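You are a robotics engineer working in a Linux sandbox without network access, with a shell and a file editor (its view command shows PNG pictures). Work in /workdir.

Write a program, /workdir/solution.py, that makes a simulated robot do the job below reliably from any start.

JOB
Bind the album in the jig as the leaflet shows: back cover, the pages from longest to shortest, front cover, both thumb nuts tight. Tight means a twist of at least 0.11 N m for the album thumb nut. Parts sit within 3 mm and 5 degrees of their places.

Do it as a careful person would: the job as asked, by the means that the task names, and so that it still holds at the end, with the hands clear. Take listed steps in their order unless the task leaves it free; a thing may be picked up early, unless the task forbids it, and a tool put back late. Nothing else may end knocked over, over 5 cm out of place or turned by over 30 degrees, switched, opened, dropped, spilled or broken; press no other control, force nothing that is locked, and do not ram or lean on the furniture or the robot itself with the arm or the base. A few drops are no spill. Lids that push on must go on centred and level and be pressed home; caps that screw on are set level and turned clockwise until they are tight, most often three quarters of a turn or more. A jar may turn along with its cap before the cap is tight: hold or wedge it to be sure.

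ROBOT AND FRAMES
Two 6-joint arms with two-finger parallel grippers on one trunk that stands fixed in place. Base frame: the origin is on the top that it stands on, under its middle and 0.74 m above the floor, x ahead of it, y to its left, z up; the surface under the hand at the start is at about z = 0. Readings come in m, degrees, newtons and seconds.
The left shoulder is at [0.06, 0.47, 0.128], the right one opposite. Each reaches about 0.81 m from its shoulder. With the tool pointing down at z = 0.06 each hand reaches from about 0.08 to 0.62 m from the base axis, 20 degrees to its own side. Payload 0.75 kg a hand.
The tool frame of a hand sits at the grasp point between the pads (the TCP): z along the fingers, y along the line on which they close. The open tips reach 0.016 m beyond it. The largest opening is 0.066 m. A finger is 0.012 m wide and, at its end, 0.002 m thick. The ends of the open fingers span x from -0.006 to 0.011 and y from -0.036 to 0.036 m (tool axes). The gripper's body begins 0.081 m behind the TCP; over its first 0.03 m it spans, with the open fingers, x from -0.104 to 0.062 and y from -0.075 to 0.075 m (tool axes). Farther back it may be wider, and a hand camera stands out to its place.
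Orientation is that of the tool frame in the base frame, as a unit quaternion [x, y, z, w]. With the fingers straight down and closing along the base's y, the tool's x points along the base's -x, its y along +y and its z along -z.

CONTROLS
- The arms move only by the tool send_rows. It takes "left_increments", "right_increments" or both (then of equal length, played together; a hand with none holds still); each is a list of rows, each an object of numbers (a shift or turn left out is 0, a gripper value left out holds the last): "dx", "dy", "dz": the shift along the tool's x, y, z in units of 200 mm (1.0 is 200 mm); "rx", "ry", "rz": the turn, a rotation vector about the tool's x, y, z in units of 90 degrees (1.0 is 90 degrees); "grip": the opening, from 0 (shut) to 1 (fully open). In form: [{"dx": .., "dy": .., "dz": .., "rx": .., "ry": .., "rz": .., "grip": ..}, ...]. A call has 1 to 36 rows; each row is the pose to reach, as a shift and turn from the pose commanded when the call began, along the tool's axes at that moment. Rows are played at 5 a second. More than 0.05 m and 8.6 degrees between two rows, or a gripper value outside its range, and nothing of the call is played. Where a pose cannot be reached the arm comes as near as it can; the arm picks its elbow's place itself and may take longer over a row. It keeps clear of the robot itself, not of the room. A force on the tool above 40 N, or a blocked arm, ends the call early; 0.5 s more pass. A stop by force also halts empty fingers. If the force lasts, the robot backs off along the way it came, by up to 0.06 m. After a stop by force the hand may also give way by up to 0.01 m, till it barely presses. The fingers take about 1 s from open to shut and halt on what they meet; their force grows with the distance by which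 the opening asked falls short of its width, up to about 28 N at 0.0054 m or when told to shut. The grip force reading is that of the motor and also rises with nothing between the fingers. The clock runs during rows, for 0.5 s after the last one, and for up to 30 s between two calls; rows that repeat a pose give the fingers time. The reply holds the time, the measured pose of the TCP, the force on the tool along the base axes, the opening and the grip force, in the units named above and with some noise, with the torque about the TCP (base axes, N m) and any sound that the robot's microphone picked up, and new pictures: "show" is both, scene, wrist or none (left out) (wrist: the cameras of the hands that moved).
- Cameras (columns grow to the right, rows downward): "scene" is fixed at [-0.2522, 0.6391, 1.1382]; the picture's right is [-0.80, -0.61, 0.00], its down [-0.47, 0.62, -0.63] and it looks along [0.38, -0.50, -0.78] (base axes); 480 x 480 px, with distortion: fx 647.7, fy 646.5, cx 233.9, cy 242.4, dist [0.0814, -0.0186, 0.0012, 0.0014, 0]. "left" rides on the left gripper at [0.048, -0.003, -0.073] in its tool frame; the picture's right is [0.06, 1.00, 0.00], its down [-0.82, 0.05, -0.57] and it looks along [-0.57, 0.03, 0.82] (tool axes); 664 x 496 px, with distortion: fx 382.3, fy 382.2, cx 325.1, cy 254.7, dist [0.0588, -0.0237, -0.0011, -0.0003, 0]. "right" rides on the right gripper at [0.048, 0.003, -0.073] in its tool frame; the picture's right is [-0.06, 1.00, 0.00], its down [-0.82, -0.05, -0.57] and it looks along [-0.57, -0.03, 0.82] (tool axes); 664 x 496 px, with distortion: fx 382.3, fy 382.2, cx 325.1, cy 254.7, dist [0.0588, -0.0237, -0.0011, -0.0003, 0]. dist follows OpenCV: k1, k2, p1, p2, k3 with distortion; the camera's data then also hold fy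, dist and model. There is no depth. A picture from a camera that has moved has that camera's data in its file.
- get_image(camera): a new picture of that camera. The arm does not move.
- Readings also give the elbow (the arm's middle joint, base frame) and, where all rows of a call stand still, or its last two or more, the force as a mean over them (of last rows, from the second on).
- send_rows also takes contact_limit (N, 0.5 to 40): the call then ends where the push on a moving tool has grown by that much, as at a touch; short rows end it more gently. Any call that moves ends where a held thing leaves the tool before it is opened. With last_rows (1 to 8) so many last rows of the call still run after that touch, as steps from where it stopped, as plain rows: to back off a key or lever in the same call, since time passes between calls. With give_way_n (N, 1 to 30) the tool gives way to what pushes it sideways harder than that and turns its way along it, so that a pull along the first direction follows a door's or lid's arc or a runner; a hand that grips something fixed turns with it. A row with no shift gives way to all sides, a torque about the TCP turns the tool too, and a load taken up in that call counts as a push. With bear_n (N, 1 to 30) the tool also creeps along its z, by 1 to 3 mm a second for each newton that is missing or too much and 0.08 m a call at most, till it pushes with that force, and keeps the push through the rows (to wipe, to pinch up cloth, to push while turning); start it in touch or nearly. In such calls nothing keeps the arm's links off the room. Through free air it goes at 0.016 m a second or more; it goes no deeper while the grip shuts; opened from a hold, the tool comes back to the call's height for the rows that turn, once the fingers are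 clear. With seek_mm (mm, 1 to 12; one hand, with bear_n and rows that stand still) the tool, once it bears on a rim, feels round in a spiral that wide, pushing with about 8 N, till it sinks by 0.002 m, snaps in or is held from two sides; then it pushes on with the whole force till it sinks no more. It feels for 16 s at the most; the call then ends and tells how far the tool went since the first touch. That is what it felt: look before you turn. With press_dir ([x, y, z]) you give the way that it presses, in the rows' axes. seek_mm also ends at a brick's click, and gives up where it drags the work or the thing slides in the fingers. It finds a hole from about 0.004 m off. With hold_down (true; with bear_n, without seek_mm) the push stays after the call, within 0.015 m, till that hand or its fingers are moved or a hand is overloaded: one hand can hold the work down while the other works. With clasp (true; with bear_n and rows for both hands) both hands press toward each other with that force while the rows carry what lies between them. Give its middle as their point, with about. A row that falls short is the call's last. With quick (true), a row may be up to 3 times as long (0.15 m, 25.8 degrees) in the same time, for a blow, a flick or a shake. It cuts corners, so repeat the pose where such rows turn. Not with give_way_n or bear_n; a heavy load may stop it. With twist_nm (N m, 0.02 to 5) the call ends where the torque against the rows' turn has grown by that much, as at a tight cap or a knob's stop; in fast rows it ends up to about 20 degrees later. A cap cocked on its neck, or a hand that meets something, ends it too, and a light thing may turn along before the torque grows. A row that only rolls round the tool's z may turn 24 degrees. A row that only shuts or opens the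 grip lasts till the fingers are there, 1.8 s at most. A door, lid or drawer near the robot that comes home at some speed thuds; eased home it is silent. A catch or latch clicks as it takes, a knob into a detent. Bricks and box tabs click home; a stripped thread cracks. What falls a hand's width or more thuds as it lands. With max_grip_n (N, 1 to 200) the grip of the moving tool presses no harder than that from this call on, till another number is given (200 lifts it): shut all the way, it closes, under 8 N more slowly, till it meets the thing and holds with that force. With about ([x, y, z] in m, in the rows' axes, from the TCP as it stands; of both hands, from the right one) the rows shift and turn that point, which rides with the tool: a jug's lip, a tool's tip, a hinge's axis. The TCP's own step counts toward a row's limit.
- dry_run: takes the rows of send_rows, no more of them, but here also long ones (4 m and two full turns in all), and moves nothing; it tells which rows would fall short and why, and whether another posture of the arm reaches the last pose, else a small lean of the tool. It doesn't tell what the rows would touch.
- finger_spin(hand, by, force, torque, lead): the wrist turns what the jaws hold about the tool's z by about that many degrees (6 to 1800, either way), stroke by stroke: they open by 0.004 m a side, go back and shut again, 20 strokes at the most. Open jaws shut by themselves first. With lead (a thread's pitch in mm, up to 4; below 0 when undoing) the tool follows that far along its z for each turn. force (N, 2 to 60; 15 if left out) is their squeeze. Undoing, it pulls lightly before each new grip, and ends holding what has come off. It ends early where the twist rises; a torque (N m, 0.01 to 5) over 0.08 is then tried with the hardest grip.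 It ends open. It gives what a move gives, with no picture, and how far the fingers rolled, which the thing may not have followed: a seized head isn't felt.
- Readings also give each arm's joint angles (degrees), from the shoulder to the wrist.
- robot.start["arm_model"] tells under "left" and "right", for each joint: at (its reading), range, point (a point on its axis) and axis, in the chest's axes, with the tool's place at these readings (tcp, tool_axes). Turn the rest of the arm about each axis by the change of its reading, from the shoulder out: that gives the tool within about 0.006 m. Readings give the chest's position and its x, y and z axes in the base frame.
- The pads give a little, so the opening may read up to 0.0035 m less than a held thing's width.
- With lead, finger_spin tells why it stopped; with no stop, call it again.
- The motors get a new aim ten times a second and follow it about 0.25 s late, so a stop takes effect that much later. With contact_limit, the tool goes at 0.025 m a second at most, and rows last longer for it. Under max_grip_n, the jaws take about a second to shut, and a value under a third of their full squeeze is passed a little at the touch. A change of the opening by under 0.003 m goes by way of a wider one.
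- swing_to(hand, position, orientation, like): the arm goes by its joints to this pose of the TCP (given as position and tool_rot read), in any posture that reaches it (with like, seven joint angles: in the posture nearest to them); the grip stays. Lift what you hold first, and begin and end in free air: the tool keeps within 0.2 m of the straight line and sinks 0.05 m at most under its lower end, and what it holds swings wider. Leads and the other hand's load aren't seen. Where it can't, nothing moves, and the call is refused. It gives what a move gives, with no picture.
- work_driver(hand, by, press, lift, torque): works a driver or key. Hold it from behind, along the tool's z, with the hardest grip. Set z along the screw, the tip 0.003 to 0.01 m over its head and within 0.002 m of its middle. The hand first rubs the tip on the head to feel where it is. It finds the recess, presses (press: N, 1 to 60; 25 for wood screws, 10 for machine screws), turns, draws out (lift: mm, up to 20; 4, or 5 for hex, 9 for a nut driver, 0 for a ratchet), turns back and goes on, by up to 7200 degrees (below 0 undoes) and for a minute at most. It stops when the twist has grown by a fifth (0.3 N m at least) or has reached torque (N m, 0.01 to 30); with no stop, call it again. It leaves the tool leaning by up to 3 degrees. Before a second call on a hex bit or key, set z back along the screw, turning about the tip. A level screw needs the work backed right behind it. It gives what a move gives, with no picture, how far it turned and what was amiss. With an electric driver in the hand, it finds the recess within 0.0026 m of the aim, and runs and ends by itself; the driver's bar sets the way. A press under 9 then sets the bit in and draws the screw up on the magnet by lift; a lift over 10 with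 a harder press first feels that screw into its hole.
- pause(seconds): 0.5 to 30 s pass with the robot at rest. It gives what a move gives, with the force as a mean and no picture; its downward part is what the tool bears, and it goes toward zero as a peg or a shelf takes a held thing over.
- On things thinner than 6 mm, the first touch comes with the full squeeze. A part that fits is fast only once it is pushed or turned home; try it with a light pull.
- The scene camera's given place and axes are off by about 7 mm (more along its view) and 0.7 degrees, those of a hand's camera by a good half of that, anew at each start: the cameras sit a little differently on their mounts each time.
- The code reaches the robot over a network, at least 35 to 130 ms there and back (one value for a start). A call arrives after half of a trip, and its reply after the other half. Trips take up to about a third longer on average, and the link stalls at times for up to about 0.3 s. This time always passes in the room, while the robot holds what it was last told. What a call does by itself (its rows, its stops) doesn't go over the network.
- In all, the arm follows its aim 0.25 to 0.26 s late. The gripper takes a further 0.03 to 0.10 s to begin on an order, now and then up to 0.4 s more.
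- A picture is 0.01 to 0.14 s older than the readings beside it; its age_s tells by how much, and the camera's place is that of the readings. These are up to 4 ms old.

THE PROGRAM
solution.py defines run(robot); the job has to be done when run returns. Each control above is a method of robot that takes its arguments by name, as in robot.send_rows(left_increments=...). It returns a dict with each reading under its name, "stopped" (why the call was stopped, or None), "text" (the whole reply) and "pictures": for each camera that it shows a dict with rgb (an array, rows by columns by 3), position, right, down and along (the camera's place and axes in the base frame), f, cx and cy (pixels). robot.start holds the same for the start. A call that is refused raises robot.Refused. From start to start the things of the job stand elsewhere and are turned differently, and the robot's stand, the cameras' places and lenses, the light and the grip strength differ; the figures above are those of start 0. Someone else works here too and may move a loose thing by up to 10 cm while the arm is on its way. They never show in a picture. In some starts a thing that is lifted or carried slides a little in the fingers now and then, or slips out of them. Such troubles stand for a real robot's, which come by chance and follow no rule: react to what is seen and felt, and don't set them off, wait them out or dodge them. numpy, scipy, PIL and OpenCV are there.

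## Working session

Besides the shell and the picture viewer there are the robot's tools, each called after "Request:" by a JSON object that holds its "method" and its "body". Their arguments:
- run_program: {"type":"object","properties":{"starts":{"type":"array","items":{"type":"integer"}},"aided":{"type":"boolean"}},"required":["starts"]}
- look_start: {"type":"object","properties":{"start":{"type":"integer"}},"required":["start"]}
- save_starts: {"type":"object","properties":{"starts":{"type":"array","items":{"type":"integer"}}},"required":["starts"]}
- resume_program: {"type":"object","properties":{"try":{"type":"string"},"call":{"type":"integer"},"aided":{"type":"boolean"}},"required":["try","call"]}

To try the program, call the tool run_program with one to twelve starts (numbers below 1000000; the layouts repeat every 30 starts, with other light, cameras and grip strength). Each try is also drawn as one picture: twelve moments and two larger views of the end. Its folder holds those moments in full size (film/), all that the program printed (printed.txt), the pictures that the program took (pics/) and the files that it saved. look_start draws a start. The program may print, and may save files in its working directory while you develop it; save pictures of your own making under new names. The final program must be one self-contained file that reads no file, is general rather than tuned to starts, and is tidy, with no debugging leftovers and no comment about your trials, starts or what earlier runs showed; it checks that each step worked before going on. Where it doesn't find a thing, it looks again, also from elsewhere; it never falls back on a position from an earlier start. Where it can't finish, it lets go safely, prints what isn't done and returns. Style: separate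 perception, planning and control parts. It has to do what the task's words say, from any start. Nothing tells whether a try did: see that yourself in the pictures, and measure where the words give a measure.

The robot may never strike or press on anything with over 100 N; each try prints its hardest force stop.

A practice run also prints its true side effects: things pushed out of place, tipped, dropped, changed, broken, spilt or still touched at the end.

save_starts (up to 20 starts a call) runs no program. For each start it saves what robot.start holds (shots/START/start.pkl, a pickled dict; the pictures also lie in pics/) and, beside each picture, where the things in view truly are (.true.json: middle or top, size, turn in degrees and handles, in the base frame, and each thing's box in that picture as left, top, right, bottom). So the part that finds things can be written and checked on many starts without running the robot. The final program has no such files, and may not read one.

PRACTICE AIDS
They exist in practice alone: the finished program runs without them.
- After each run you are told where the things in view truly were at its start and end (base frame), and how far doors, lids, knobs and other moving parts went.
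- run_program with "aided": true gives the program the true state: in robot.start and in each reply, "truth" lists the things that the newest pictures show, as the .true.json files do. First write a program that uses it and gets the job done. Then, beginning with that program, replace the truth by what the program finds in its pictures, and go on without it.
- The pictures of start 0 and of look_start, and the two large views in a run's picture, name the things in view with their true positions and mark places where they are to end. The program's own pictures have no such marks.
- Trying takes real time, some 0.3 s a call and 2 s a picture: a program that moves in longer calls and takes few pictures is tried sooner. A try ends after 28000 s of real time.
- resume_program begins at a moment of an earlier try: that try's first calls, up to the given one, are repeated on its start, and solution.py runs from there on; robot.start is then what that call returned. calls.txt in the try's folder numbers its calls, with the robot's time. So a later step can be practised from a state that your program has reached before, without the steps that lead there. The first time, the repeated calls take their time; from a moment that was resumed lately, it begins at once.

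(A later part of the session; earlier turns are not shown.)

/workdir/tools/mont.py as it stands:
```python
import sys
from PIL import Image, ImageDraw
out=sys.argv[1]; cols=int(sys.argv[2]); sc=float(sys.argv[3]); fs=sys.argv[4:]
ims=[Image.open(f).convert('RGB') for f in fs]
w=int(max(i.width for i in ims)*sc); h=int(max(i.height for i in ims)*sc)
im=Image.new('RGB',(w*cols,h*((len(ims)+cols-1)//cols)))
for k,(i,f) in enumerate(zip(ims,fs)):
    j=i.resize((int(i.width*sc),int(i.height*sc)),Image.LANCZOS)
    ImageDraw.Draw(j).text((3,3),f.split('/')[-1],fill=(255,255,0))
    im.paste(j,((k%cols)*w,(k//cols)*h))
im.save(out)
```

```bash
cd /workdir; cat src/50_planning.py src/60_control.py
```

```text
# ======================================================================================
# Planning: where each part goes, and which hand takes it how
# ======================================================================================

FINGERTIP = 16.8 * MM                           # beyond the TCP
TIPS_UNDER_SHEET = 4.3 * MM
NUT_DEPTH = 21 * MM                             # from the TCP down to the held nut's underside
CARRY_HEIGHT = 80 * MM                          # of the lowest point of the hand and its load
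VIEW_HEIGHT = 115 * MM
NUT_AHEAD = 0.5 * MM                            # along the tool's x: towards the middle of the pads
NUT_OPENING = 2 * NUT_RADIUS + 14 * MM
SWINGS = np.arange(-4, 4) * 45 * DEG
STROKE = 310 * DEG


def strain(model, *tools, reserve=1.0):
    """How near the poses together come to the limits of an arm; infinite where one leaves too little reserve."""
    kinematics, q = model.kinematics, model.readings_for(np.array(tools))
    room = np.minimum(q - kinematics.limits[0], kinematics.limits[1] - q).min(-1)
    bend = q[..., 2] * kinematics.sense[2] - kinematics.crook
    costs = np.maximum(0, 1 - room / (25 * DEG)) ** 2 + 4 * np.maximum(0, 1 - bend / (50 * DEG)) ** 2
    return np.where((room < 5 * DEG * reserve) | (bend < 16 * DEG * reserve), np.inf, costs).sum(0)


def lowest_tip(tool, gap):
    """The height of the lowest corner of the fingertips."""
    corners = np.array(box((-1 * MM, 11 * MM), (-gap / 2, gap / 2), [FINGERTIP]))
    return (tool[..., 2, :3] @ corners.T).min(-1) + tool[..., 2, 3]


class Grip:
    """An arm and the pose of its fingers in the part's frame.

    A sheet is tipped by the lean while it is put down. A nut that stands on a face is taken with the swing."""

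    def __init__(self, side, tool, cost, lean=0.0, swing=0.0):
        self.side, self.tool, self.cost, self.lean, self.swing = side, tool, cost, lean, swing


def resting(thing, model, swing=0.0):
    """A thing's pose as an arm is to take it: level if it nearly is, a nut swung round from facing out."""
    at = thing.pose
    if not thing.is_round:
        return flat(at, at[2, 3]) if lean_of(at) < 3 * DEG else at
    if lean_of(at) > 45 * DEG:
        return level(*at[:3, 3], np.arctan2(at[1, 2], at[0, 2])) @ turn("y", np.pi / 2)
    return facing_out(model, at[:3, 3]) @ turn("z", swing) @ turn("y", 0 if is_upright(at) else np.pi)


def facing_out(model, point):
    x, y, _ = point - model.kinematics.shoulder
    return level(*point, np.arctan2(y, x))


def sheet_place(scene, sheet, heading):
    """Where a sheet belongs: the back cover in the jig about this way round, the others with holes round the posts."""
    if sheet is scene.sheets[0]:
        jig = flat(scene.album.pose, sheet.seat)
        return jig @ turn("z", 0 if np.cos(heading_of(jig) - heading) > 0 else np.pi)
    first, second = scene.post_tips()[:, :2]
    x, y = second - first
    return level(*(first + second) / 2, sheet.seat, np.arctan2(y, x)) @ shift(*-binding_points(sheet).mean(0))


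def tipped(place, lean):
    """The place, tipped about the line of the holes."""
    return place @ shift(y=HOLES_FROM_MIDDLE) @ turn("x", lean) @ shift(y=-HOLES_FROM_MIDDLE)


def entry_height(sheet):
    """The height at which a sheet on its way down meets the posts' tips or the jig's corners."""
    return BED_TOP + (POST_TOP if sheet.holes else 5 * MM)


def release_height(sheet, tool, lean):
    """How low a tipped sheet can go: onto the jig's bed, or till the fingers that hold it are near the album."""
    tip = tipped(np.eye(4), lean)
    if not sheet.holes:
        return sheet.seat - min(0, apply(tip, (0, -BED_WIDTH / 2, 0))[2])
    return sheet.seat + 1.5 * MM - min(lowest_tip(tip @ tool, SHEET_WIDTH), apply(tip, sheet.corners())[:, 2].min())


def plan_sheet(models, sheet, place):
    """The easiest grip with which one arm can take a sheet across its width and lower it at the place."""
    flip, along, pitch = np.array(list(product((0, np.pi), np.arange(-18, 19, 9) * MM, np.arange(-20, 26, 5) * DEG))).T
    tools = pose(pos=np.outer(along, (1, 0, 0))) @ turn("z", flip) @ turn("y", np.pi - pitch)
    tools = tools @ shift(z=TIPS_UNDER_SHEET - FINGERTIP)
    tools[:, 2, 3] -= lowest_tip(tools, SHEET_WIDTH) + TIPS_UNDER_SHEET
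    awkward = (pitch / (15 * DEG)) ** 2 + ((along - binding_points(sheet)[:, 0].mean() / 3) / (25 * MM)) ** 2
    grips = []
    for lean in np.array([0, 5, -5, 10, -10, 15, -15]) * DEG:
        low = tipped(place, lean)
        high = raised(low, CARRY_HEIGHT + 5 * MM - place[2, 3])
        unthreaded = max(0, release_height(sheet, tools[0], lean) + 4 * MM - entry_height(sheet))
        for side, model in models.items():
            start = resting(sheet, model)
            costs = strain(model, *[at @ tools for at in (high, low, start, raised(start, 70 * MM))]) + awkward
            costs += (lean / (6 * DEG)) ** 2 + (unthreaded / MM) ** 2
            grips.append(Grip(side, tools[costs.argmin()], costs.min(), lean))
    return min(grips, key=lambda grip: grip.cost)


def crowding(models, scene, nut, tools):
    """Infinite where a hand that is open for a nut would touch other things, a board's rails or the robot; else 0."""
    fingers = np.vstack([finger_outline(NUT_OPENING, side) for side in (-1, 1)])
    body = np.array(box(np.linspace(-104, 62, 7), np.linspace(-75, 75, 7), [-81]) + [(70, 0, -65)]) * MM
    points = np.vstack([fingers, body]) @ np.swapaxes(tools[..., :3, :3], -1, -2) + tools[..., None, :3, 3]
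    tops = 1 - cast(scene.placed(nut), points * (1, 1, 0) + UP, -UP)[0]
    tops[..., len(fingers):] = np.maximum(tops[..., len(fingers):] + NUT_HEIGHT, RAIL_TOP)
    for foot, radius in [(np.zeros(3), 50 * MM)] + [(model.kinematics.shoulder, 90 * MM) for model in models.values()]:
        tops[np.linalg.norm((points - foot)[..., :2], axis=-1) < radius] = np.inf
    return np.where((points[..., 2] > tops + 2 * MM).all(-1), 0, np.inf)


def picking_costs(models, scene, nut, side, tools):
    """For each grip on a nut, the cost of taking it from the best side, and the swing to that side."""
    starts = np.array([resting(nut, models[side], swing) for swing in SWINGS])[:, None] @ tools
    costs = strain(models[side], starts, starts @ shift(z=-80 * MM)) + crowding(models, scene, nut, starts)
    costs += (SWINGS[:, None] / (45 * DEG)) ** 2
    return costs.min(0), SWINGS[costs.argmin(0)]


def plan_nut(models, scene, nut, target):
    """The easiest grip with which one arm can take an upright nut and set it down at a point."""
    pitches = np.arange(-15, 31, 5) * DEG
    tools = np.array([hand_pose(0, 0, NUT_DEPTH - FINGERTIP + lead / 2, 0, pitch) @ shift(x=-lead, z=-FINGERTIP)
                      for pitch, lead in zip(pitches, 8 * MM * np.maximum(0, np.sin(pitches)))])
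    grips = []
    for side, model in models.items():
        costs, swings = picking_costs(models, scene, nut, side, tools)
        ends = facing_out(model, target) @ tools
        costs += strain(model, ends, raised(ends, CARRY_HEIGHT - target[2])) + (pitches / (15 * DEG)) ** 2
        grips.append(Grip(side, tools[costs.argmin()], costs.min(), swing=swings[costs.argmin()]))
    return min(grips, key=lambda grip: grip.cost)


def plan_righting(models, scene, nut):
    """The easiest grip that turns a toppled nut by a quarter towards upright, and the hand's pose to let it go.

    The hand pitches from one side to the other; the nut falls the last bit by itself."""
    tilt, shorts = (np.pi / 2, (10, 20, 30)) if lean_of(nut.pose) > 45 * DEG else (np.pi, (5, 10, 15))
    head = shift(z=(COLLAR_HEIGHT + NUT_HEIGHT) / 2)
    flip, pitch = np.array(list(product((0, np.pi), np.arange(-40, 46, 5) * DEG))).T
    tools = head @ turn("y", -tilt) @ turn("z", flip) @ turn("y", np.pi - pitch) @ shift(-2 * MM, 0, -13.5 * MM)
    spots = [nut.ground()] + ([] if nut.home is None else [flat(nut.home, nut.home[2, 3])])
    plans = []
    for side, model in models.items():
        taking, swings = picking_costs(models, scene, nut, side, tools)
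        for spot, short in product(spots, np.array(shorts) * DEG):
            places = raised(spot, 11.5 * MM) @ turn("z", SWINGS) @ turn("y", tilt - np.pi / 2 + short) @ inv(head)
            ends = places[:, None] @ tools
            costs = taking + strain(model, ends, raised(ends, 70 * MM)) + (pitch / (30 * DEG)) ** 2
            costs += (np.arccos(-ends[..., 2, 2]) / (30 * DEG)) ** 2 + (short / (15 * DEG)) ** 2
            costs += (spot is not spots[-1]) * (np.inf if scene.over_album(spot) else 2)
            costs[np.isfinite(costs)] += crowding(models, scene, nut, ends[np.isfinite(costs)])
            k, j = np.unravel_index(costs.argmin(), costs.shape)
            plans.append((Grip(side, tools[j], costs[k, j], swing=swings[j]), ends[k, j]))
    return min(plans, key=lambda plan: plan[0].cost)


def plan_post(models, scene, nut):
    """The number of the free post that suits a nut best, while the other nut gets the other one."""
    tips = scene.post_tips()
    free = [k for k in (0, 1) if k not in scene.on_post.values()]
    others = [other for other in scene.nuts if other is not nut and other.landmark and len(free) == 2]
    return min(free, key=lambda k: sum(min(plan_nut(models, scene, one, tips[post]).cost, 100)
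                                       for one, post in zip([nut] + others, (k, 1 - k))))


def screwing_pose(model, point):
    """Fingers straight down round a nut that stands at this point, the wrist turned back for a stroke."""
    return facing_out(model, point) @ hand_pose(0, 0, NUT_DEPTH + 1.5 * MM, STROKE / 2) @ shift(x=-NUT_AHEAD)


def screwing_side(models, tip):
    """The arm that reaches best to screw a nut down on the post with this tip, and its strain."""
    tools = {side: screwing_pose(model, tip) for side, model in models.items()}
    return min((strain(models[side], raised(tool, -10 * MM), raised(tool, 22 * MM)), side)
               for side, tool in tools.items())[::-1]


def free_turn(nut):
    """How far a nut on its post can be turned before it may meet the cover."""
    return (nut.pose[2, 3] - nut.seat - 1.2 * MM) / THREAD_PITCH * 2 * np.pi


def plan_album(models, scene):
    """The album's heading: flush end to the left as in the leaflet, if the arms can work well that way."""
    def cost(heading):
        first = flat(scene.album.pose) @ turn("z", heading - heading_of(scene.album.pose))
        posts = binding_points(scene.sheets[0])
        costs = [screwing_side(models, apply(first, (x, y, BED_TOP + POST_TOP)))[1] for x, y in posts]
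        for sheet in scene.sheets:
            if sheet.landmark:
                place = first @ shift(*(posts - binding_points(sheet))[0], sheet.seat)
                costs.append(plan_sheet(models, sheet, place).cost / 4)
        return np.minimum(costs, 100).sum() + 3 * np.sin(heading)

    return min((heading_of(scene.album.pose) + flip for flip in (0, np.pi)), key=cost)


def views_from(model, tool, points, slopes):
    """Poses in reach, level with a tool pose, that show a point in one of these directions; the nearest first.

    A direction is given by its slopes against the fingers: ahead of the camera, and aside."""
    camera = (tool @ model.mount)[:3, 3]
    poses = []
    for point, (ahead, aside) in product(points, slopes):
        ray = tool[:3, :3] @ (-ahead, aside, 1)
        poses.append(shift(*(point - camera - ray * (point - camera)[2] / ray[2])) @ tool)
    poses.sort(key=lambda other: distance(other, tool))
    poses = [tool + share * (other - tool) for share in (1, 0.7, 0.4) for other in poses]
    return [other for other in poses if np.isfinite(strain(model, other))] + [tool]


def mirrored(side, x, y, z, heading, pitch):
    """A hand's pose that is given for the left arm, in metres and degrees."""
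    s = 1 if side == "left" else -1
    return hand_pose(x, s * y, z, s * heading * DEG, pitch * DEG)


def survey_poses(side):
    """Views over an arm's half of the table, with the wrist in many postures."""
    return [mirrored(side, *view) for view in (
        (0.19, 0.36, 0.23, 0, -12), (0.18, 0.17, 0.23, 0, -12), (0.28, 0.10, 0.19, -90, -5),
        (0.27, 0.16, 0.16, 60, -10), (0.28, 0.38, 0.19, 25, -15))]


def search_poses(models, near):
    """Pairs of an arm and a pose to look from: round the point where a thing was last, then over the whole table."""
    pairs = []
    for side in sorted(models, key=lambda side: np.linalg.norm(models[side].kinematics.shoulder - near)):
        model = models[side]
        for swing, back, height in ((0, 0.06, 0.17), (-50, 0.05, 0.14), (50, 0.05, 0.14)):
            ground = flat(facing_out(model, near)) @ turn("z", swing * DEG)
            pairs.append((side, ground @ hand_pose(-back, 0, height, 0)))
    rows = [(0.3, y) for y in (0.04, 0.2, 0.36, 0.52)] + [(0.16, y) for y in (0.6, 0.3, 0.15, 0.0)]
    pairs += [(side, mirrored(side, x, y, 0.2, 0, -12)) for side in dict(pairs) for x, y in rows]
    return [(side, tool) for side, tool in pairs if np.isfinite(strain(models[side], tool))]


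def parking_pose(side):
    return mirrored(side, 0.28, 0.47, 0.2, 0, 0)


# ======================================================================================
# Control: moving one arm to true poses through its soft, sticky joints
# ======================================================================================

class Trouble(Exception):
    """A step did not work out."""


class Arm:
    TRAIL = np.array([0.18, 0.47, 0.36, 0.08, 0.08, 0.25]) * DEG            # of a moving joint behind its aim
    ONWARD_ERROR = np.array([0.03, 0.04, 0.05, 0.05, 0.05, 0.1]) * DEG      # of a step that keeps its way
    REVERSAL_ERROR = np.array([0.06, 0.2, 0.15, 0.12, 0.12, 0.2]) * DEG
    LEARNING = np.array([0.7, 0.5, 0.5, 0.5, 0.5, 0.7])
    CARE = spread(0.4, 1.5, 0.3, 0.4)                                       # errors of the fingers that weigh alike
    FULL_OPENING = 66 * MM

    def __init__(self, robot, side):
        self.robot, self.side = robot, side
        start = robot.start
        self.kinematics = Kinematics(start["arm_model"][side], np.array(start["chest position"]))
        self.read(start)
        picture = start["pictures"][side]
        axes = Rotation.from_matrix(np.array([picture[key] for key in ("right", "down", "along")]).T)
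        mount = inv(self.kinematics.forward(self.q)) @ pose(axes.as_matrix(), picture["position"])
        self.model = ArmModel(self.kinematics, mount)
        self.aim, self.way, self.bias = self.q.copy(), np.zeros(6), np.zeros(6)
        self.white, self.parked = None, False

    def read(self, reply):
        rotation = Rotation.from_quat(reply[self.side + "_tool_rot"]).as_matrix()
        self.q = self.kinematics.inverse(pose(rotation, reply[self.side + "_position"]))
        self.gap = reply[self.side + "_finger_gap"]
        self.twist = -rotation[:, 2] @ reply[self.side + "_torque"]
        return reply

    def tool(self):
        return self.model.tool(self.q)

    def rest(self, seconds):
        self.read(self.robot.pause(seconds=seconds))

    def picture(self):
        self.rest(0.5)
        return View(self.robot.get_image(camera=self.side)["pictures"][self.side])

    def shot(self, view, q, gap):
        view.sort_materials(self.white, inv(self.model.mount), gap)
        return Shot(self.model, q, view)

    def look(self):
        view = self.picture()
        return self.shot(view, self.q, self.gap)

    def send(self, rows, **options):
        self.parked = False
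        try:
            reply = self.read(self.robot.send_rows(**{self.side + "_increments": rows}, **options))
        except self.robot.Refused as reason:
            raise Trouble(f"a move of the {self.side} arm was refused: {reason}")
        if reply["stopped"]:
            self.aim, self.way = self.q.copy(), np.zeros(6)
            raise Trouble(f"the {self.side} arm stopped: {reply['stopped']}")

    def follow(self, path, **options):
        """Leads the aim through up to 36 poses."""
        rows = unstep(inv(self.kinematics.forward(self.aim)) @ path)
        for before, row in zip(rows, rows[1:]):
            if before[3:] @ row[3:] < -1:
                row[3:] -= 2 * np.pi * unit(row[3:])
        rows /= np.repeat((0.2, 90 * DEG), 3)
        self.send([dict(zip(("dx", "dy", "dz", "rx", "ry", "rz"), map(float, row))) for row in rows], **options)
        self.aim = self.kinematics.inverse(path[-1])

    def set_opening(self, gap):
        self.send([{"grip": float(np.clip(gap / self.FULL_OPENING, 0, 1))}] * 2)

    def drive(self, aim, stride):
        """Moves the aim there in a straight line, easing in and out, by at most this much a row."""
        origin = self.aim
        ends = self.kinematics.forward(np.array([origin, aim]))
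        swing = abs(aim - origin)[[0, 3, 5]].sum() + abs((aim - origin)[[1, 2, 4]].sum())
        length = max(distance(*ends) / stride, swing / (7 * DEG))
        shares = np.interp(np.linspace(0, 1, int(length * 1.25) + 2)[1:], (0, 0.2, 0.8, 1), (0, 0.125, 0.875, 1))
        path = self.kinematics.forward(origin + shares[:, None] * (aim - origin))
        path[:, :3, 3] = ends[0, :3, 3] + shares[:, None] * (ends[1] - ends[0])[:3, 3]
        path = np.concatenate([path, path[-1:]])
        for first in range(0, len(path), 36):
            self.follow(path[first:first + 36])

    def lag(self, q, way):
        """How far the joints rest behind their aims after moving this way; the shoulder's lag goes with its load."""
        angles = q * self.kinematics.sense
        load = np.sin(angles[1] + self.kinematics.crook) + np.sin(angles[1] + angles[2])
        lag = self.TRAIL * way
        lag[1] = load * (lag[1] - 1.05 * DEG * self.kinematics.sense[1])
        return lag

    def goal_for(self, tool):
        """Joint readings for a pose, and which joints are to move.

        A joint stays put where that promises less error, unless it has to turn that way for going down anyhow."""
        exact = self.model.readings_for(tool)
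        down = self.model.readings_for(raised(tool, -10 * MM)) - exact
        tips = self.kinematics.forward(exact + 1e-6 * np.eye(7, 6, -1)) @ shift(z=FINGERTIP)
        slopes = (unstep(inv(tips[0]) @ tips[1:]) / 1e-6 / self.CARE).T
        choices = []
        for moving in map(np.array, product((False, True), repeat=6)):
            change = np.where(moving, 0, self.q - exact)
            change[moving] = -np.linalg.pinv(slopes[:, moving]) @ slopes @ change
            way = np.sign(exact + change - self.q)
            onward = (way == self.way) | (way * down > 0.1 * DEG)
            errors = slopes * np.where(onward, self.ONWARD_ERROR, self.REVERSAL_ERROR) * moving
            cost = np.linalg.norm(np.r_[slopes @ change, errors.ravel(), change / (3 * DEG)])
            choices.append((cost, exact + change, moving))
        return min(choices, key=lambda choice: choice[0])[1:]

    def move(self, tool, stride=35 * MM):
        """One move to a pose. Each joint's aim leads by its lag, and by what else it has lately fallen short."""
        goal, moving = self.goal_for(tool)
        self.bias += self.LEARNING * (self.aim - self.q - self.lag(self.q, self.way) - self.bias)
        self.way = np.where(moving, np.sign(goal - self.q), self.way)
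        lead = np.clip(self.bias + self.lag(goal, self.way), -2.5 * DEG, 2.5 * DEG)
        self.drive(np.where(moving, goal + lead, self.aim), stride)

    def miss(self, tool, up):
        """How far the fingers are beside a pose, a turn counting at 30 mm, and how far above it."""
        now = self.tool()
        off = (now - tool)[:3, 3]
        return np.linalg.norm(np.r_[np.cross(off, up), 30 * MM * unstep(inv(now) @ tool)[3:]]), off @ up

    def lower(self, tool, stride=7 * MM, up=UP):
        """Goes down to a pose in short, corrected steps; returns how far above it something held the hand up."""
        stuck = 0
        while stuck < 2:
            height = self.miss(tool, up)[1]
            if height < 1 * MM:
                break
            wanted = height / np.ceil(height / stride)
            self.move(raised(tool, height - wanted, up), 8 * MM)
            stuck = stuck + 1 if height - self.miss(tool, up)[1] < 0.3 * wanted else 0
        return self.miss(tool, up)[1]

    def line_up(self, tool, tolerance, up=UP):
        """Creeps down towards a pose until the fingers are right above it. Joints that keep their way run true."""
        for _ in range(4):
            self.lower(raised(tool, 5 * MM, up), up=up)
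            for _ in range(6):
                beside, height = self.miss(tool, up)
                if beside < tolerance:
                    return
                if height < 0.5 * MM:
                    break
                self.move(raised(tool, height - 1.5 * MM, up))
            self.move(raised(tool, 20 * MM, up))
        raise Trouble(f"the {self.side} hand could not be lined up")

    def rise(self, height):
        """Lifts the TCP straight up to at least this height."""
        tool = self.tool()
        if tool[2, 3] < height - 3 * MM:
            self.move(raised(tool, height - tool[2, 3]), 15 * MM)

    def withdraw(self, gap):
        """Opens the fingers this far, draws them up and then opens them fully."""
        self.set_opening(gap)
        self.rise(VIEW_HEIGHT)
        if gap < self.FULL_OPENING:
            self.set_opening(self.FULL_OPENING)

    def travel(self, tool, depth=FINGERTIP):
        """Goes to a pose in free air; depth is how far the fingers or their load reach down below the TCP."""
        if np.linalg.norm((self.tool() - tool)[:2, 3]) > 15 * MM:
            self.rise(CARRY_HEIGHT + depth)
        self.move(tool)

    def park(self):
        if not self.parked:
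            self.travel(parking_pose(self.side))
            self.parked = True


class Stroke:
    """One turn of the wrist round a nut, to and fro.

    The wrist's lead bears the weight of the camera, so it turns with the hand; the arm's lead does not."""

    PUSH, REST = 5.5 * MM, 2 * MM   # how far the aim lies beyond the fingers: to press a little, or not

    def __init__(self, arm):
        self.arm, self.angle, self.sunk = arm, 0.0, 0.0
        self.lead = arm.aim - arm.q - arm.lag(arm.q, arm.way) + arm.lag(arm.q, 0)
        self.start = arm.kinematics.forward(arm.q)
        self.sag = inv(self.start) @ arm.kinematics.forward(arm.q + self.lead * (0, 0, 0, 1, 1, 0))

    def go(self, angles, depths):
        kinematics = self.arm.kinematics
        poses = self.start @ turn("z", np.array(angles)) @ pose(pos=np.outer(depths, (0, 0, 1))) @ self.sag
        aims = kinematics.inverse(poses) + self.lead * (1, 1, 1, 0, 0, 0)
        self.angle, self.arm.way = angles[-1], np.zeros(6)
        self.arm.follow(kinematics.forward(aims), quick=True)

    def steps_to(self, angle):
        return np.linspace(self.angle, angle, int(abs(angle - self.angle) / (22 * DEG)) + 2)[1:]

    def turn_free(self, angle):
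        """Turns the open fingers to this angle; returns the twist that is read."""
        angles = self.steps_to(angle)
        self.go(angles, np.full(len(angles), self.sunk + self.REST))
        return self.arm.twist

    def screw(self, angle):
        """Turns clockwise by this much and follows the thread with a light push; returns the twist that is read."""
        angles = self.steps_to(self.angle + angle)
        depths = angles / (2 * np.pi) * THREAD_PITCH
        self.sunk = depths[-1]
        self.go(angles, depths + self.PUSH)
        return self.arm.twist

    def let_go(self):
        self.turn_free(self.angle)
        self.arm.set_opening(NUT_OPENING)
```

```bash
cd /workdir; cat src/70_job.py; cat dev/debug.py
```

```text
# ======================================================================================
# The job
# ======================================================================================

ATTEMPTS = 7
TIGHT = 0.11                # N m


class Binder:
    def __init__(self, robot):
        self.arms = {side: Arm(robot, side) for side in ("left", "right")}
        self.models = {side: arm.model for side, arm in self.arms.items()}
        self.scene = Scene()
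        self.heading = None         # of the album
        self.holder, self.way_back = None, None
        self.to_do = self.scene.sheets + self.scene.nuts

    def use(self, side):
        """The arm of this side, with the other one out of its way."""
        self.arms["right" if side == "left" else "left"].park()
        return self.arms[side]

    # ---- looking ----

    def survey(self):
        shots = []
        for side in ("right", "left"):
            arm, taken = self.use(side), []
            for tool in survey_poses(side):
                arm.travel(tool)
                taken.append((arm.picture(), arm.q, arm.gap))
            arm.white = np.median([view.white() for view, _, _ in taken], 0)
            arm.model.mount = fit_fingers([(view, gap) for view, _, gap in taken], arm.model.mount)
            shots += [arm.shot(*entry) for entry in taken]
        self.scene.first_sight(shots)
        for thing in self.scene.things:
            any(thing.landmark or self.scene.find(shot, thing) for shot in shots)

    def locate(self, thing):
        """Looks for a thing from one place after another, unless it is known where it is."""
        if thing.landmark:
            return
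        near = np.array([0.25, 0, 0]) if thing.pose is None else thing.pose[:3, 3]
        for side, tool in search_poses(self.models, near):
            arm = self.use(side)
            arm.travel(tool)
            if self.scene.find(arm.look(), thing):
                return
        raise Trouble(f"the {thing.name} is not found")

    def see(self, thing, shots, afresh=False):
        """Makes sure that one of the pictures shows a thing about where it was."""
        before = thing.pose
        if not any(thing.landmark and thing in self.scene.notice(shot, thing if afresh else None) for shot in shots):
            thing.lose()
            raise Trouble(f"the {thing.name} is not seen where it was")
        if distance(before, thing.pose) > 10 * MM:
            raise Trouble(f"the {thing.name} has moved")

    def see_loose(self, arm, thing):
        """Makes sure that a part that is to be picked up lies as it seemed to."""
        shot = arm.look()
        if thing.is_round and not self.scene.check_attitude(shot, thing):
            raise Trouble(f"the {thing.name} lies another way than it seemed")
        self.see(thing, [shot])
        if thing.is_round and self.scene.post_under(thing) is not None:
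            raise Trouble(f"the {thing.name} is on a post already")

    def see_album(self, arm, tool):
        """Measures the album with the empty hand, held as it will be for the next part."""
        scene = self.scene
        middle = scene.post_tips().mean(0) if len(scene.album.posts) else scene.album.pose[:3, 3]
        arm.travel(views_from(arm.model, raised(tool, VIEW_HEIGHT - tool[2, 3]), [middle], [(0.42, 0)])[0])
        self.see(scene.album, [arm.look()], afresh=True)

    def see_album_again(self, tools):
        """Checks on the album past the held part, from the first of these poses that shows it."""
        def shots():
            for tool in tools[:3]:
                if self.scene.album.landmark:
                    self.carry(tool)
                    yield self.see_held()

        self.see(self.scene.album, shots())

    def see_held(self):
        shot = self.holder.look()
        if not self.scene.check_held(shot):
            raise Trouble(f"the {self.scene.held.name} is not seen in the fingers")
        return shot

    # ---- handling ----

    def pick(self, arm, thing, grip, way_back=None):
        """Takes a thing up. Unless told otherwise, it would be put back at its home."""
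        def tool():
            wanted = resting(thing, arm.model, grip.swing) @ grip.tool
            floor = thing.ground()[2, 3] if thing.is_round or lean_of(thing.pose) > 10 * DEG else 0.0
            return raised(wanted, max(0, floor - 1 * MM - lowest_tip(wanted, arm.gap)))

        def up():
            return -tool()[:3, 2] if thing.is_round else resting(thing, arm.model)[:3, 2]

        def above(height):
            return raised(tool(), height / up()[2], up())

        width = 2 * NUT_RADIUS if thing.is_round else SHEET_WIDTH
        arm.travel(above(max(70 * MM, CARRY_HEIGHT + FINGERTIP - tool()[2, 3])))
        self.see_loose(arm, thing)
        arm.move(above(28 * MM), 20 * MM)
        self.see_loose(arm, thing)
        if thing.is_round:
            arm.set_opening(NUT_OPENING)
        arm.line_up(above((14 if thing.is_round else 8) * MM), 1.5 * MM, up())
        if arm.lower(tool(), up=up()) > 7 * MM:
            arm.move(above(28 * MM), 15 * MM)
            raise Trouble(f"the fingers did not get down to the {thing.name}")
        held_at = inv(arm.tool()) @ resting(thing, arm.model, grip.swing)
        held_at[1, 3] = 0
        self.holder, self.way_back = arm, arm.tool()
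        if way_back is not None:
            self.way_back = way_back
        elif not self.scene.over_album(thing.pose):
            thing.home = resting(thing, arm.model, grip.swing)
        elif thing.home is not None and np.isfinite(strain(arm.model, thing.home @ inv(held_at))):
            self.way_back = thing.home @ inv(held_at)
        thing.lose()
        self.scene.held, self.scene.held_at = thing, held_at
        arm.set_opening(0)
        if not width - 6 * MM < arm.gap < width + 3 * MM:
            self.release()
            raise Trouble(f"the fingers did not close on the {thing.name}")
        arm.rise(arm.tool()[2, 3] + 20 * MM)
        self.see_held()

    def carry(self, tool):
        """Travels with the held part, keeping its lowest corner above everything."""
        load = apply(self.holder.tool() @ self.scene.held_at, self.scene.held.corners())
        self.holder.travel(tool, max(FINGERTIP, self.holder.tool()[2, 3] - load[:, 2].min()))

    def release(self):
        """Lets go and draws the hand up."""
        arm, thing = self.holder, self.scene.held
        thing.last_pose = arm.tool() @ self.scene.held_at
        self.holder, self.scene.held = None, None
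        arm.withdraw(NUT_OPENING if thing.is_round else arm.FULL_OPENING)

    def put_back(self):
        """Takes the held part back to where it lay, if it is still between the fingers, and opens them."""
        arm, tool = self.holder, self.way_back
        arm.rest(1.0)
        if arm.gap > 10 * MM:
            self.carry(raised(tool, max(70 * MM, CARRY_HEIGHT + FINGERTIP - tool[2, 3])))
            try:
                arm.move(raised(tool, 20 * MM), 20 * MM)
                arm.lower(raised(tool, 1 * MM))
            except Trouble as trouble:
                print(trouble)
        self.release()

    def recover(self):
        """Brings both hands back to open and empty."""
        if self.holder:
            self.put_back()
        for arm in self.arms.values():
            if arm.gap < arm.FULL_OPENING - 5 * MM:
                arm.withdraw(NUT_OPENING)

    # ---- the steps ----

    def stack(self, sheet):
        scene = self.scene
        self.locate(sheet)
        if not self.is_seated(sheet):
            if scene.over_album(sheet.pose) and sheet.home is not None:
                self.take_off(sheet)
            self.locate(scene.album)
            if self.heading is None:
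                self.heading = plan_album(self.models, scene)
            grip = self.grip_for(sheet, self.place_of(sheet))
            arm = self.use(grip.side)
            self.see_album(arm, self.place_of(sheet) @ grip.tool)
            self.pick(arm, sheet, grip)
            self.lay_in(arm, sheet, grip.lean)
            self.release()
            scene.check_at(arm.look(), sheet, self.place_of(sheet))
            if not self.is_seated(sheet):
                sheet.lose()
                raise Trouble(f"the {sheet.name} does not seem to be seated")
        scene.put_on_top(sheet, self.place_of(sheet))

    def place_of(self, sheet):
        return sheet_place(self.scene, sheet, self.heading)

    def grip_for(self, sheet, place):
        grip = plan_sheet(self.models, sheet, place)
        if not np.isfinite(grip.cost):
            raise Trouble(f"no arm can take the {sheet.name} to its place")
        return grip

    def is_seated(self, sheet):
        """Whether a sheet lies so that it cannot but be in the jig, or round both posts."""
        if not sheet.landmark or self.heading is None:
            return False
        off = unstep(inv(self.place_of(sheet)) @ sheet.pose)
        return (abs(off) < (spread(5, 3.5, 3.5, 4) if sheet.holes else spread(3.5, 1.8, 2.2, 3))).all()

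    def take_off(self, sheet):
        """Takes a sheet that lies amiss on the album back to where it came from."""
        grip = self.grip_for(sheet, sheet.home)
        self.pick(self.use(grip.side), sheet, grip)
        self.put_back()
        self.locate(sheet)

    def lay_in(self, arm, sheet, lean):
        """Lowers the held sheet into the jig or over the posts, to where it can be let go."""
        scene, entry = self.scene, entry_height(sheet)

        def wanted(height):
            return raised(tipped(self.place_of(sheet), lean), height - sheet.seat)

        def tool(height):
            return wanted(height) @ inv(scene.held_at)

        def follows(height):
            self.see_held()
            off = unstep(inv(wanted(height)) @ arm.tool() @ scene.held_at)
            return off[2] < 2.5 * MM and np.linalg.norm(off[3:5]) < 4 * DEG

        for _ in range(3):
            marks = scene.post_tips() if sheet.holes else apply(scene.album.pose, box((-0.085, 0.085), [0], [entry]))
            beside = [(0.24, -0.55), (0.24, 0.55)]
            self.see_album_again(views_from(arm.model, tool(CARRY_HEIGHT + 5 * MM), marks, beside))
            end = release_height(sheet, inv(scene.held_at), lean)
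            if end > entry - 1.5 * MM or np.isinf(strain(arm.model, tool(entry), tool(entry + 20 * MM), reserve=0.5)):
                raise Trouble(f"the {sheet.name} lies badly in the fingers")
            arm.move(tool(entry + 27 * MM))
            arm.lower(tool(entry + 13 * MM))
            self.see_held()
            arm.line_up(tool(entry + 3 * MM), 1.0 * MM)
            midway = max(entry - 6.5 * MM, end)
            arm.lower(tool(midway), 5 * MM)
            if follows(midway):
                arm.lower(tool(end), 9 * MM)
                return
            print(f"the {sheet.name} is caught; lifting it again")
            arm.rise(CARRY_HEIGHT + FINGERTIP)
            self.see_held()
        raise Trouble(f"the {sheet.name} does not go down")

    def fasten(self, nut):
        scene = self.scene
        self.locate(scene.album)
        if nut not in scene.on_post:
            self.locate(nut)
            for _ in range(2):
                if not is_upright(nut.pose):
                    self.turn_up(nut)
            if not is_upright(nut.pose):
                raise Trouble(f"the {nut.name} does not stand upright")
            if scene.post_under(nut) is None:
                self.set_on(nut)
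            if scene.post_under(nut) is None:
                raise Trouble(f"the {nut.name} does not sit on a post")
            scene.on_post[nut] = scene.post_under(nut)
        self.tighten(nut)

    def turn_up(self, nut):
        """Turns a toppled nut by a quarter: from its head onto its side, or from its side onto its collar."""
        grip, end = plan_righting(self.models, self.scene, nut)
        if np.isinf(grip.cost):
            raise Trouble(f"no arm can turn the {nut.name} upright")
        self.pick(self.use(grip.side), nut, grip, end)
        self.put_back()
        self.locate(nut)

    def set_on(self, nut):
        """Takes a nut and sets it on the tip of a post."""
        scene = self.scene
        post = plan_post(self.models, scene, nut)
        grip = plan_nut(self.models, scene, nut, scene.post_tips()[post])
        if not np.isfinite(grip.cost):
            raise Trouble(f"no arm reaches both the {nut.name} and its post")
        arm = self.use(grip.side)

        def place(height):
            """The nut's pose with its underside this high above the tip."""
            return raised(facing_out(arm.model, scene.post_tips()[post]), height)

        def tool(height):
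            return place(height) @ pose(grip.tool[:3, :3]) @ shift(*-scene.held_at[:3, 3])

        self.see_album(arm, place(0) @ grip.tool)
        self.pick(arm, nut, grip)
        for _ in range(3):
            self.see_album_again(views_from(arm.model, tool(28 * MM), [scene.post_tips()[post]], [(0.2, 0), (0.3, 0)]))
            arm.move(tool(27 * MM))
            arm.lower(tool(13 * MM))
            self.see_held()
            if lean_of(grip.tool @ scene.held_at) > 7 * DEG:
                raise Trouble(f"the {nut.name} lies askew in the fingers")
            arm.line_up(tool(2 * MM), 0.8 * MM)
            arm.lower(tool(-5.5 * MM), 3 * MM)
            self.see_held()
            if (arm.tool() @ scene.held_at - place(0))[2, 3] < -1.8 * MM:
                self.release()
                scene.check_at(arm.look(), nut, place(-4 * MM))
                return
            print(f"the {nut.name} has missed its post; lifting it again")
            arm.rise(CARRY_HEIGHT + NUT_DEPTH)
            self.see_held()
        raise Trouble(f"the {nut.name} does not go on its post")

    def see_on_post(self, arm, nut):
        """Measures a nut on its post; returns how far it is above its seat."""
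        scene, shot = self.scene, arm.look()
        if nut not in scene.notice(shot, nut):
            nut.lose()
            scene.check_at(shot, nut, level(*scene.post_tips()[scene.on_post[nut]][:2], nut.seat + 3 * MM, 0))
        if scene.post_under(nut) != scene.on_post[nut]:
            del scene.on_post[nut]
            raise Trouble(f"the {nut.name} is not seen on its post")
        return nut.pose[2, 3] - nut.seat

    def reach_round(self, arm, nut):
        """Brings the open fingers round a nut on its post."""
        for _ in range(5):
            self.see_on_post(arm, nut)
            tool = screwing_pose(arm.model, nut.pose[:3, 3])
            off = unstep(inv(tool) @ arm.tool())
            if (abs(off) < spread(1.8, 2.5, 1.3, 10)).all():
                return
            arm.rise(tool[2, 3] + 18 * MM)
            arm.line_up(raised(tool, 1 * MM), 1.2 * MM)
            arm.lower(tool)
        raise Trouble(f"the fingers do not get round the {nut.name}")

    def tighten(self, nut):
        """Screws a nut down stroke by stroke, and goes by the twist once it is near the cover."""
        scene = self.scene
        tip = scene.post_tips()[scene.on_post[nut]]
        side, cost = screwing_side(self.models, tip)
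        if not np.isfinite(cost):
            raise Trouble(f"no arm reaches down to the {nut.name}")
        arm = self.use(side)
        arm.travel(raised(screwing_pose(arm.model, tip), 22 * MM))
        arm.set_opening(NUT_OPENING)
        idle = Stroke(arm)
        friction = [idle.turn_free(angle) for angle in np.arange(1, 6) * 50 * DEG]
        idle.turn_free(0)
        wanted = 1.8 * TIGHT
        for _ in range(16):
            self.reach_round(arm, nut)
            stroke = Stroke(arm)
            arm.set_opening(0)
            if not abs(arm.gap - 2 * NUT_RADIUS) < 4 * MM:
                raise Trouble(f"the fingers did not close on the {nut.name}")
            if free_turn(nut) > 0:
                friction.append(stroke.screw(min(free_turn(nut), STROKE)))
            twist = self.wind(stroke, np.median(friction), wanted)
            stroke.let_go()
            if twist > wanted:
                arm.withdraw(NUT_OPENING)
                return
            if twist > 0:
                wanted = max(0.9 * wanted, 1.1 * TIGHT)
            stroke.turn_free(0)
        raise Trouble(f"the {nut.name} does not get tight")

    def wind(self, stroke, friction, wanted):
        """Turns a nut until it takes the wanted twist or the fingers slip; returns that twist, or 0 if it runs free."""
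        twists = [0.0]
        while stroke.angle < STROKE - 5 * DEG:
            twists.append(stroke.screw(15 * DEG) - friction)
            twist = max(np.mean(twists[-2:]), 0.75 * twists[-1])
            if twist > wanted or min(twists[-4:]) > TIGHT / 2:
                return twist
        return 0.0

    def finish(self):
        for arm in self.arms.values():
            arm.park()

    def persist(self, action, *arguments):
        """Tries an action again and again, each time with open and empty hands; tells whether it worked."""
        for _ in range(ATTEMPTS):
            try:
                self.recover()
                action(*arguments)
                return True
            except Trouble as trouble:
                print(trouble)
        return False

    def bind(self):
        if self.persist(self.survey):
            while self.to_do and self.persist(self.fasten if self.to_do[0].is_round else self.stack, self.to_do[0]):
                self.to_do.pop(0)
        self.persist(self.finish)
        if self.to_do:
            print("not done:", ", ".join(part.name for part in self.to_do))


def run(robot):
    Binder(robot).bind()


# ---- development logger (not part of the final program) ----
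import pickle as _pk, time as _time, traceback as _tb
np.set_printoptions(linewidth=200, suppress=True, precision=2)
_log = open("log.txt", "w", buffering=1); _LIMITS = globals().get("_LIMITS", (2000, 9)); _D = {"troubles": 0, "pics": 0, "t": 0, "calls": 0, "moves": [], "shots": []}
_U = spread(1, 1, 1, 1)
def _say(*a): print("[%5.1f c%d p%d]" % (_D["t"], _D["calls"], _D["pics"]), *a, file=_log)
def _p(t): return np.r_[t[:3, 3] / MM, heading_of(t) / DEG, lean_of(t) / DEG]
_print = print
def print(*a, **k):
    if "file" not in k: _say("PRINT", *a); _D["troubles"] += 1
    _print(*a, **k)
def _wrap(cls, name, after=None, before=None):
    if not hasattr(cls, name): return
    old = getattr(cls, name)
    def new(self, *a, **k):
        b = before(self, *a, **k) if before else None
        r = old(self, *a, **k)
        if after: after(self, r, b, *a, **k)
        return r
    setattr(cls, name, new)
class _Robot:
    def __init__(s, r): s._r = r; s.start = r.start; s.Refused = r.Refused
    def __getattr__(s, n):
        f = getattr(s._r, n)
        def g(**k):
            if _D["t"] - s.start["t"] > _LIMITS[0] or _D["troubles"] > _LIMITS[1]: raise RuntimeError("practice budget used up")
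            r = f(**k); _D["calls"] += 1; _D["t"] = r.get("t", _D["t"]); _D["last"] = r if "left_position" in r else _D["last"]
            if r["pictures"]: _D["pics"] += 1
            if r["stopped"] or n not in ("send_rows", "get_image", "pause"): _say(n, {a: b for a, b in k.items() if "incr" not in a}, "STOPPED" if r["stopped"] else "", r["stopped"])
            ex = [l for l in r["text"].split("\n") if not l.startswith(("t:", "left_", "right_", "chest", "truth")) and "joints allow" not in l and l.strip()]
            if ex and n != "get_image": _say("   TEXT", ex)
            if r.get("truth"): _D["truth"] = r["truth"]
            return r
        return g
def _mv(s, r, b, tool, *a, **k):
    goal = s.model.readings_for(tool); _D["moves"].append((s.side, _D["t"], b[0], b[1], goal, s.aim.copy(), s.q.copy()))
    e = s.tool() ; _say("  move", s.side[0], "to", _p(tool), "err", np.r_[(e - tool)[:3, 3] / MM, unstep(inv(tool) @ e)[3:] / DEG], "F", _D["last"][s.side + "_ft_force"])
_wrap(Arm, "move", _mv, lambda s, *a, **k: (s.aim.copy(), s.q.copy()))
_wrap(Arm, "set_opening", lambda s, r, b, g: _say("  opening", s.side[0], round(g / MM), "->", s.gap, _D["last"][s.side + "_grip_force"]))
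_wrap(Arm, "lower", lambda s, r, b, *a, **k: _say("  lowered, left", round(r / MM, 1)))
_wrap(Arm, "follow", lambda s, r, b, path, **k: k and _say("  follow %d q6 %.1f twist %.3f" % (len(path), s.q[5] / DEG, s.twist), r, _p(s.tool()), "F", _D["last"][s.side + "_ft_force"], "gap", s.gap))
_wrap(Binder, "see", lambda s, r, b, th, shots, **k: th is s.scene.album and _say("  album", _p((lambda x: x.model.camera(x.q) @ x.at)([x for x in s.scene.sightings if x.landmark is th.landmark][-1]))))
_wrap(Arm, "settle", lambda s, r, b, tool: _say("  settle", (s.tool() - tool)[:3, 3] / MM, "F", _D["last"][s.side + "_ft_force"]))
_wrap(Binder, "see_on_post", lambda s, r, b, arm, nut: _say("  on post", _p(nut.pose), "height %.1f" % (r / MM), "in hand", (inv(arm.tool()) @ nut.pose)[:3, 3] / MM, "off post", (nut.pose[:3, 3] - s.scene.post_tips()[s.scene.on_post[nut]]) / MM))
_fits = []
_wrap(Fit, "__init__", lambda s, r, b, view, thing, expected, doubt, others=(), *a, **k: _fits.append((s, view, thing, list(others), expected)))
_PAL = np.array([(110,110,110),(255,240,200),(110,60,30),(220,170,100),(140,50,180),(40,80,220),(30,160,60),(255,220,0),(255,120,0),(220,20,20),(0,0,0)], np.uint8)
def _draw(view):
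    im = np.ascontiguousarray(view.rgb.astype(np.uint8))
    last = {}
    for e in _fits:
        if e[1] is view and (e[2].name not in last or e[0].count >= last[e[2].name][0].count): last[e[2].name] = e
    for f, v, th, oth, _ in last.values():
        P, px, n, m, sl = outline(v, th, f.at, oth)
        if not len(P): continue
        o, ok = find_edges(v, px, n, m, 3)
        for a, k, e in zip(px, ok, o / sl): cv2.circle(im, tuple((a * 16).round().astype(int)), 20, (0, 255, 255) if k and abs(e) < 1.5 else (255, 0, 255), -1, cv2.LINE_AA, 4)
    cv2.imwrite("fit_%03d.jpg" % view.number, im[..., ::-1])
_wrap(Arm, "picture", lambda s, r, b: setattr(r, "number", _D["pics"]))
_wrap(Arm, "shot", lambda s, r, b, view, q, gap: _D["shots"].append((view.number, s.side, q, gap, s.white, s.model.mount)))
def _fl(n):
    for f, v, th, oth, ex in _fits[n:]:
        if f.in_view >= 12: _say("    fit", th.name, "%.2f %d/%d" % (f.share, f.count, f.in_view), "d", unstep(inv(ex) @ f.at) / _U, "sd", getattr(f, "doubt", _U * 0) / _U)
def _not(s, r, b, shot, *a):
    _fl(b[0]); _draw(shot.view); _say("  noticed", [(t.name, _p(t.pose)) for t in r if t is s.album or t.landmark not in b[2]], "misfits", np.array([x.misfit for x in s.sightings[b[1]:]])); del _fits[:-12]
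_wrap(Scene, "notice", _not, lambda s, shot, *a: (len(_fits), len(s.sightings), [t.landmark for t in s.things]))
_wrap(Scene, "check_held", lambda s, r, b, shot: (_fl(b), _draw(shot.view), _say("  held", r, unstep(inv(hand_pose(0, 0, 0, 0)) @ inv(s.held_at)) / _U)), lambda s, shot: len(_fits))
_wrap(Scene, "check_at", lambda s, r, b, shot, *a: (_fl(b), _draw(shot.view), _say("  check_at", r)), lambda s, *a: len(_fits))
_wrap(Scene, "measure_posts", lambda s, r, b, shot: _say("  posts", (s.album.posts - binding_points(s.album)).ravel() / MM))
_wrap(Scene, "find", lambda s, r, b, shot, th: _say("  find", th.name, "pic", shot.view.number, r and _p(th.pose)))
def _fs(s, r, b, shots):
    for sh in shots: _draw(sh.view)
    _say("first sight", len(s.sightings), np.array([x.misfit for x in s.sightings]))
    for t in s.things: _say("   ", t.name, t.landmark and (_p(t.pose), sum(x.landmark is t.landmark for x in s.sightings)))
    _fits.clear()
_wrap(Scene, "first_sight", _fs)
def _cal(s):
    for h, m in s.models.items(): _say("cal", h, m.errors[:8] / DEG, m.errors[8:14] / MM, m.errors[14:] / DEG, "mount", m.mount[:3, 3] / MM, "white", s.arms[h].white)
_wrap(Binder, "survey", lambda s, r, b: _cal(s))
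_wrap(Binder, "pick", None, lambda s, arm, th, grip, *a, **k: _say("PICK", th.name, arm.side, _p(th.pose), "grip", unstep(inv(hand_pose(0, 0, 0, 0)) @ grip.tool) / _U, "cost %.1f lean %.0f" % (grip.cost, grip.lean / DEG)))
_wrap(Binder, "__init__", lambda s, *a: _D.__setitem__("binder", s))
import sys as _sys, types as _types
_m = _sys.modules["sol"] = _types.ModuleType("sol")
for _k, _v in list(globals().items()):
    if isinstance(_v, type) and _v.__module__ == Binder.__module__ and _v is not Binder: setattr(_m, _k, _v); _v.__module__ = "sol"
_m.Binder = Binder; Binder.__module__ = "sol"
def _dump(s):
    r = s.arms["left"].robot
    for a in s.arms.values(): a.robot = None
    _pk.dump(s, open("state_%04d.pkl" % _D["calls"], "wb"))
    for a in s.arms.values(): a.robot = r
for _n in ("stack", "set_on", "tighten"): _wrap(Binder, _n, None, lambda s, part: (_dump(s), _say("STEP", part.name)))
_run = run
if "_STATE" in globals():
    def _run(robot):
        import base64, zlib
        b = _D["binder"] = _pk.loads(zlib.decompress(base64.b64decode(_STATE))); _D["calls"] = _CALL; _D["last"] = robot.start
        for a in b.arms.values(): a.robot = robot
        if "_patch" in globals(): _patch(b)
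        Binder.survey = lambda s: None
        b.bind()
def run(robot):
    t0 = _time.process_time()
    try: _run(_Robot(robot))
    except BaseException:
        _say(_tb.format_exc()); _print(_tb.format_exc()[-600:])
    b = _D.pop("binder"); _cal(b); _say("cpu", _time.process_time() - t0); _D.pop("last", None)
    _pk.dump(_D, open("dbg.pkl", "wb"))
```

```bash
cd /workdir; ls runs/038_start29 | head -20; grep -E "STEP|PRINT|PICK|DROP" runs/038_start29/log.txt | cut -c1-200 | tail -40; cat dev/drop.py
```

```text
calls.txt
dbg.pkl
film
film.png
fit_001.jpg
fit_002.jpg
fit_003.jpg
fit_004.jpg
fit_005.jpg
fit_006.jpg
fit_007.jpg
fit_008.jpg
fit_009.jpg
fit_010.jpg
fit_011.jpg
fit_012.jpg
fit_013.jpg
fit_014.jpg
fit_016.jpg
fit_017.jpg
[ 66.5 c32 p10] STEP back cover
[ 99.0 c36 p11] PICK back cover left [281.31 104.7   16.01   3.26   0.02] grip [   9.    -0.   -12.5   -0.    -0.  -180. ] cost 0.0 lean 0
[122.6 c55 p14] DROP back cover 0.9 [235.41 -24.69  85.52 -23.5    0.4 ]
[125.6 c57 p14] PRINT dropped on purpose
[130.3 c60 p14] STEP back cover
[148.7 c66 p15] PICK back cover left [236.75 -23.35  22.17 -24.84   4.12] grip [   9.    -0.   -12.5   -0.    -0.  -180. ] cost 0.0 lean 0
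[203.3 c99 p20] PICK back cover left [280.2  104.65  16.51   2.51   2.85] grip [   9.    -0.   -12.5   -0.    -0.  -180. ] cost 0.0 lean 0
[250.4 c140 p27] STEP purple page
[268.1 c145 p28] PICK purple page right [ 295.53 -396.4    16.02   -5.79    0.02] grip [  9.    0.  -12.5   0.    0.    0. ] cost 0.0 lean 0
[295.6 c162 p31] DROP purple page 0.67 [ 254.61 -157.32   85.82  -20.2     0.44]
[299.0 c164 p31] PRINT dropped on purpose
[303.7 c167 p31] STEP purple page
[315.9 c173 p33] PICK purple page right [ 254.34 -157.23    2.45  -19.66    4.09] grip [  9.    0.  -12.5   0.    0.    0. ] cost 0.0 lean 0
[360.8 c213 p40] STEP blue page
[363.4 c216 p41] PICK blue page right [ 310.26 -245.28   15.98   -5.86    0.01] grip [  9.    0.  -12.5   0.    0.    0. ] cost 0.0 lean 0
[388.0 c234 p44] DROP blue page 0.9 [236.2  -59.38  85.28 -24.19   0.48]
[391.4 c236 p44] PRINT dropped on purpose
[396.1 c239 p44] STEP blue page
[401.5 c242 p45] PICK blue page right [235.44 -58.97  29.42 -24.19   0.87] grip [  9.    0.  -12.5   0.    0.    0. ] cost 0.0 lean 0
[417.4 c254 p47] PRINT the fingers did not get down to the blue page
[417.4 c254 p47] STEP blue page
[417.4 c254 p47] PICK blue page right [235.77 -59.23  29.9  -24.21   0.68] grip [  9.    0.  -12.5   0.    0.    0. ] cost 0.0 lean 0
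[430.1 c265 p49] PRINT the fingers did not get down to the blue page
[430.1 c265 p49] STEP blue page
[430.1 c265 p49] PICK blue page right [236.18 -57.38  33.2  -24.49   5.79] grip [  9.    0.  -12.5   0.    0.    0. ] cost 0.0 lean 0
[452.6 c280 p51] PRINT the fingers did not close on the blue page
[452.6 c280 p51] STEP blue page
[458.1 c283 p52] PICK blue page right [238.   -57.05  29.34 -23.01   0.35] grip [  9.    0.  -12.5   0.    0.    0. ] cost 0.0 lean 0
[474.6 c295 p54] PRINT the fingers did not get down to the blue page
[474.6 c295 p54] STEP blue page
[474.6 c295 p54] PICK blue page right [238.63 -56.95  30.33 -23.12   1.07] grip [  9.    0.  -12.5   0.    0.    0. ] cost 0.0 lean 0
[498.2 c311 p56] PRINT the fingers did not close on the blue page
[498.2 c311 p56] STEP blue page
[636.6 c382 p78] PRINT the blue page is not found
[644.1 c383 p78] PRINT not done: blue page, green page, yellow page, orange page, red page, front cover


_LIMITS = (2200, 26)
_dropped = set()
_lay_in = Binder.lay_in
def _drop(b, arm, sheet, lean):
    k = b.scene.sheets.index(sheet)
    if k not in _dropped:
        _dropped.add(k)
        share = np.random.default_rng(int(abs(b.scene.album.pose[1, 3]) * 1e6) + k).uniform(0.1, 1.0)
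        here = arm.tool(); there = raised(b.place_of(sheet), CARRY_HEIGHT + 5 * MM - sheet.seat) @ inv(b.scene.held_at)
        q = arm.model.readings_for(raised(here, there[2, 3] - here[2, 3])); q2 = arm.model.readings_for(there)
        mid = arm.model.tool(q + share * (q2 - q)); mid[:3, 3] = here[:3, 3] + share * (there - here)[:3, 3]; mid[2, 3] = there[2, 3]
        b.carry(mid); _say("DROP", sheet.name, round(share, 2), _p(arm.tool() @ b.scene.held_at))
        arm.set_opening(arm.FULL_OPENING); arm.set_opening(0)
        raise Trouble("dropped on purpose")
    _lay_in(b, arm, sheet, lean)
Binder.lay_in = _drop
_init = Binder.__init__
def _init2(b, robot): _init(b, robot); b.to_do = list(b.scene.sheets)
Binder.__init__ = _init2
```

```bash
cd /workdir; python3 tools/mont.py view/m1.png 3 0.6 runs/038_start29/fit_045.jpg runs/038_start29/fit_046.jpg runs/038_start29/fit_047.jpg runs/038_start29/fit_051.jpg runs/038_start29/fit_052.jpg runs/038_start29/fit_056.jpg
```

```text
Traceback (most recent call last):
  File "/workdir/tools/mont.py", line 4, in <module>
    ims=[Image.open(f).convert('RGB') for f in fs]
         ~~~~~~~~~~^^^
FileNotFoundError: [Errno 2] No such file or directory: 'runs/038_start29/fit_045.jpg'
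```

View /workdir/view/m1.png

```text
The path /workdir/view/m1.png does not exist. Please provide a valid path.
```

```bash
cd /workdir; ls runs/038_start29/fit_0[45]*; python3 tools/mont.py view/m1.png 3 0.6 runs/038_start29/fit_046.jpg runs/038_start29/fit_047.jpg runs/038_start29/fit_049.jpg runs/038_start29/fit_051.jpg runs/038_start29/fit_054.jpg runs/038_start29/fit_056.jpg
```

```text
runs/038_start29/fit_040.jpg
runs/038_start29/fit_041.jpg
runs/038_start29/fit_042.jpg
runs/038_start29/fit_043.jpg
runs/038_start29/fit_044.jpg
runs/038_start29/fit_046.jpg
runs/038_start29/fit_047.jpg
runs/038_start29/fit_048.jpg
runs/038_start29/fit_049.jpg
runs/038_start29/fit_050.jpg
runs/038_start29/fit_051.jpg
runs/038_start29/fit_053.jpg
runs/038_start29/fit_054.jpg
runs/038_start29/fit_055.jpg
runs/038_start29/fit_056.jpg
```

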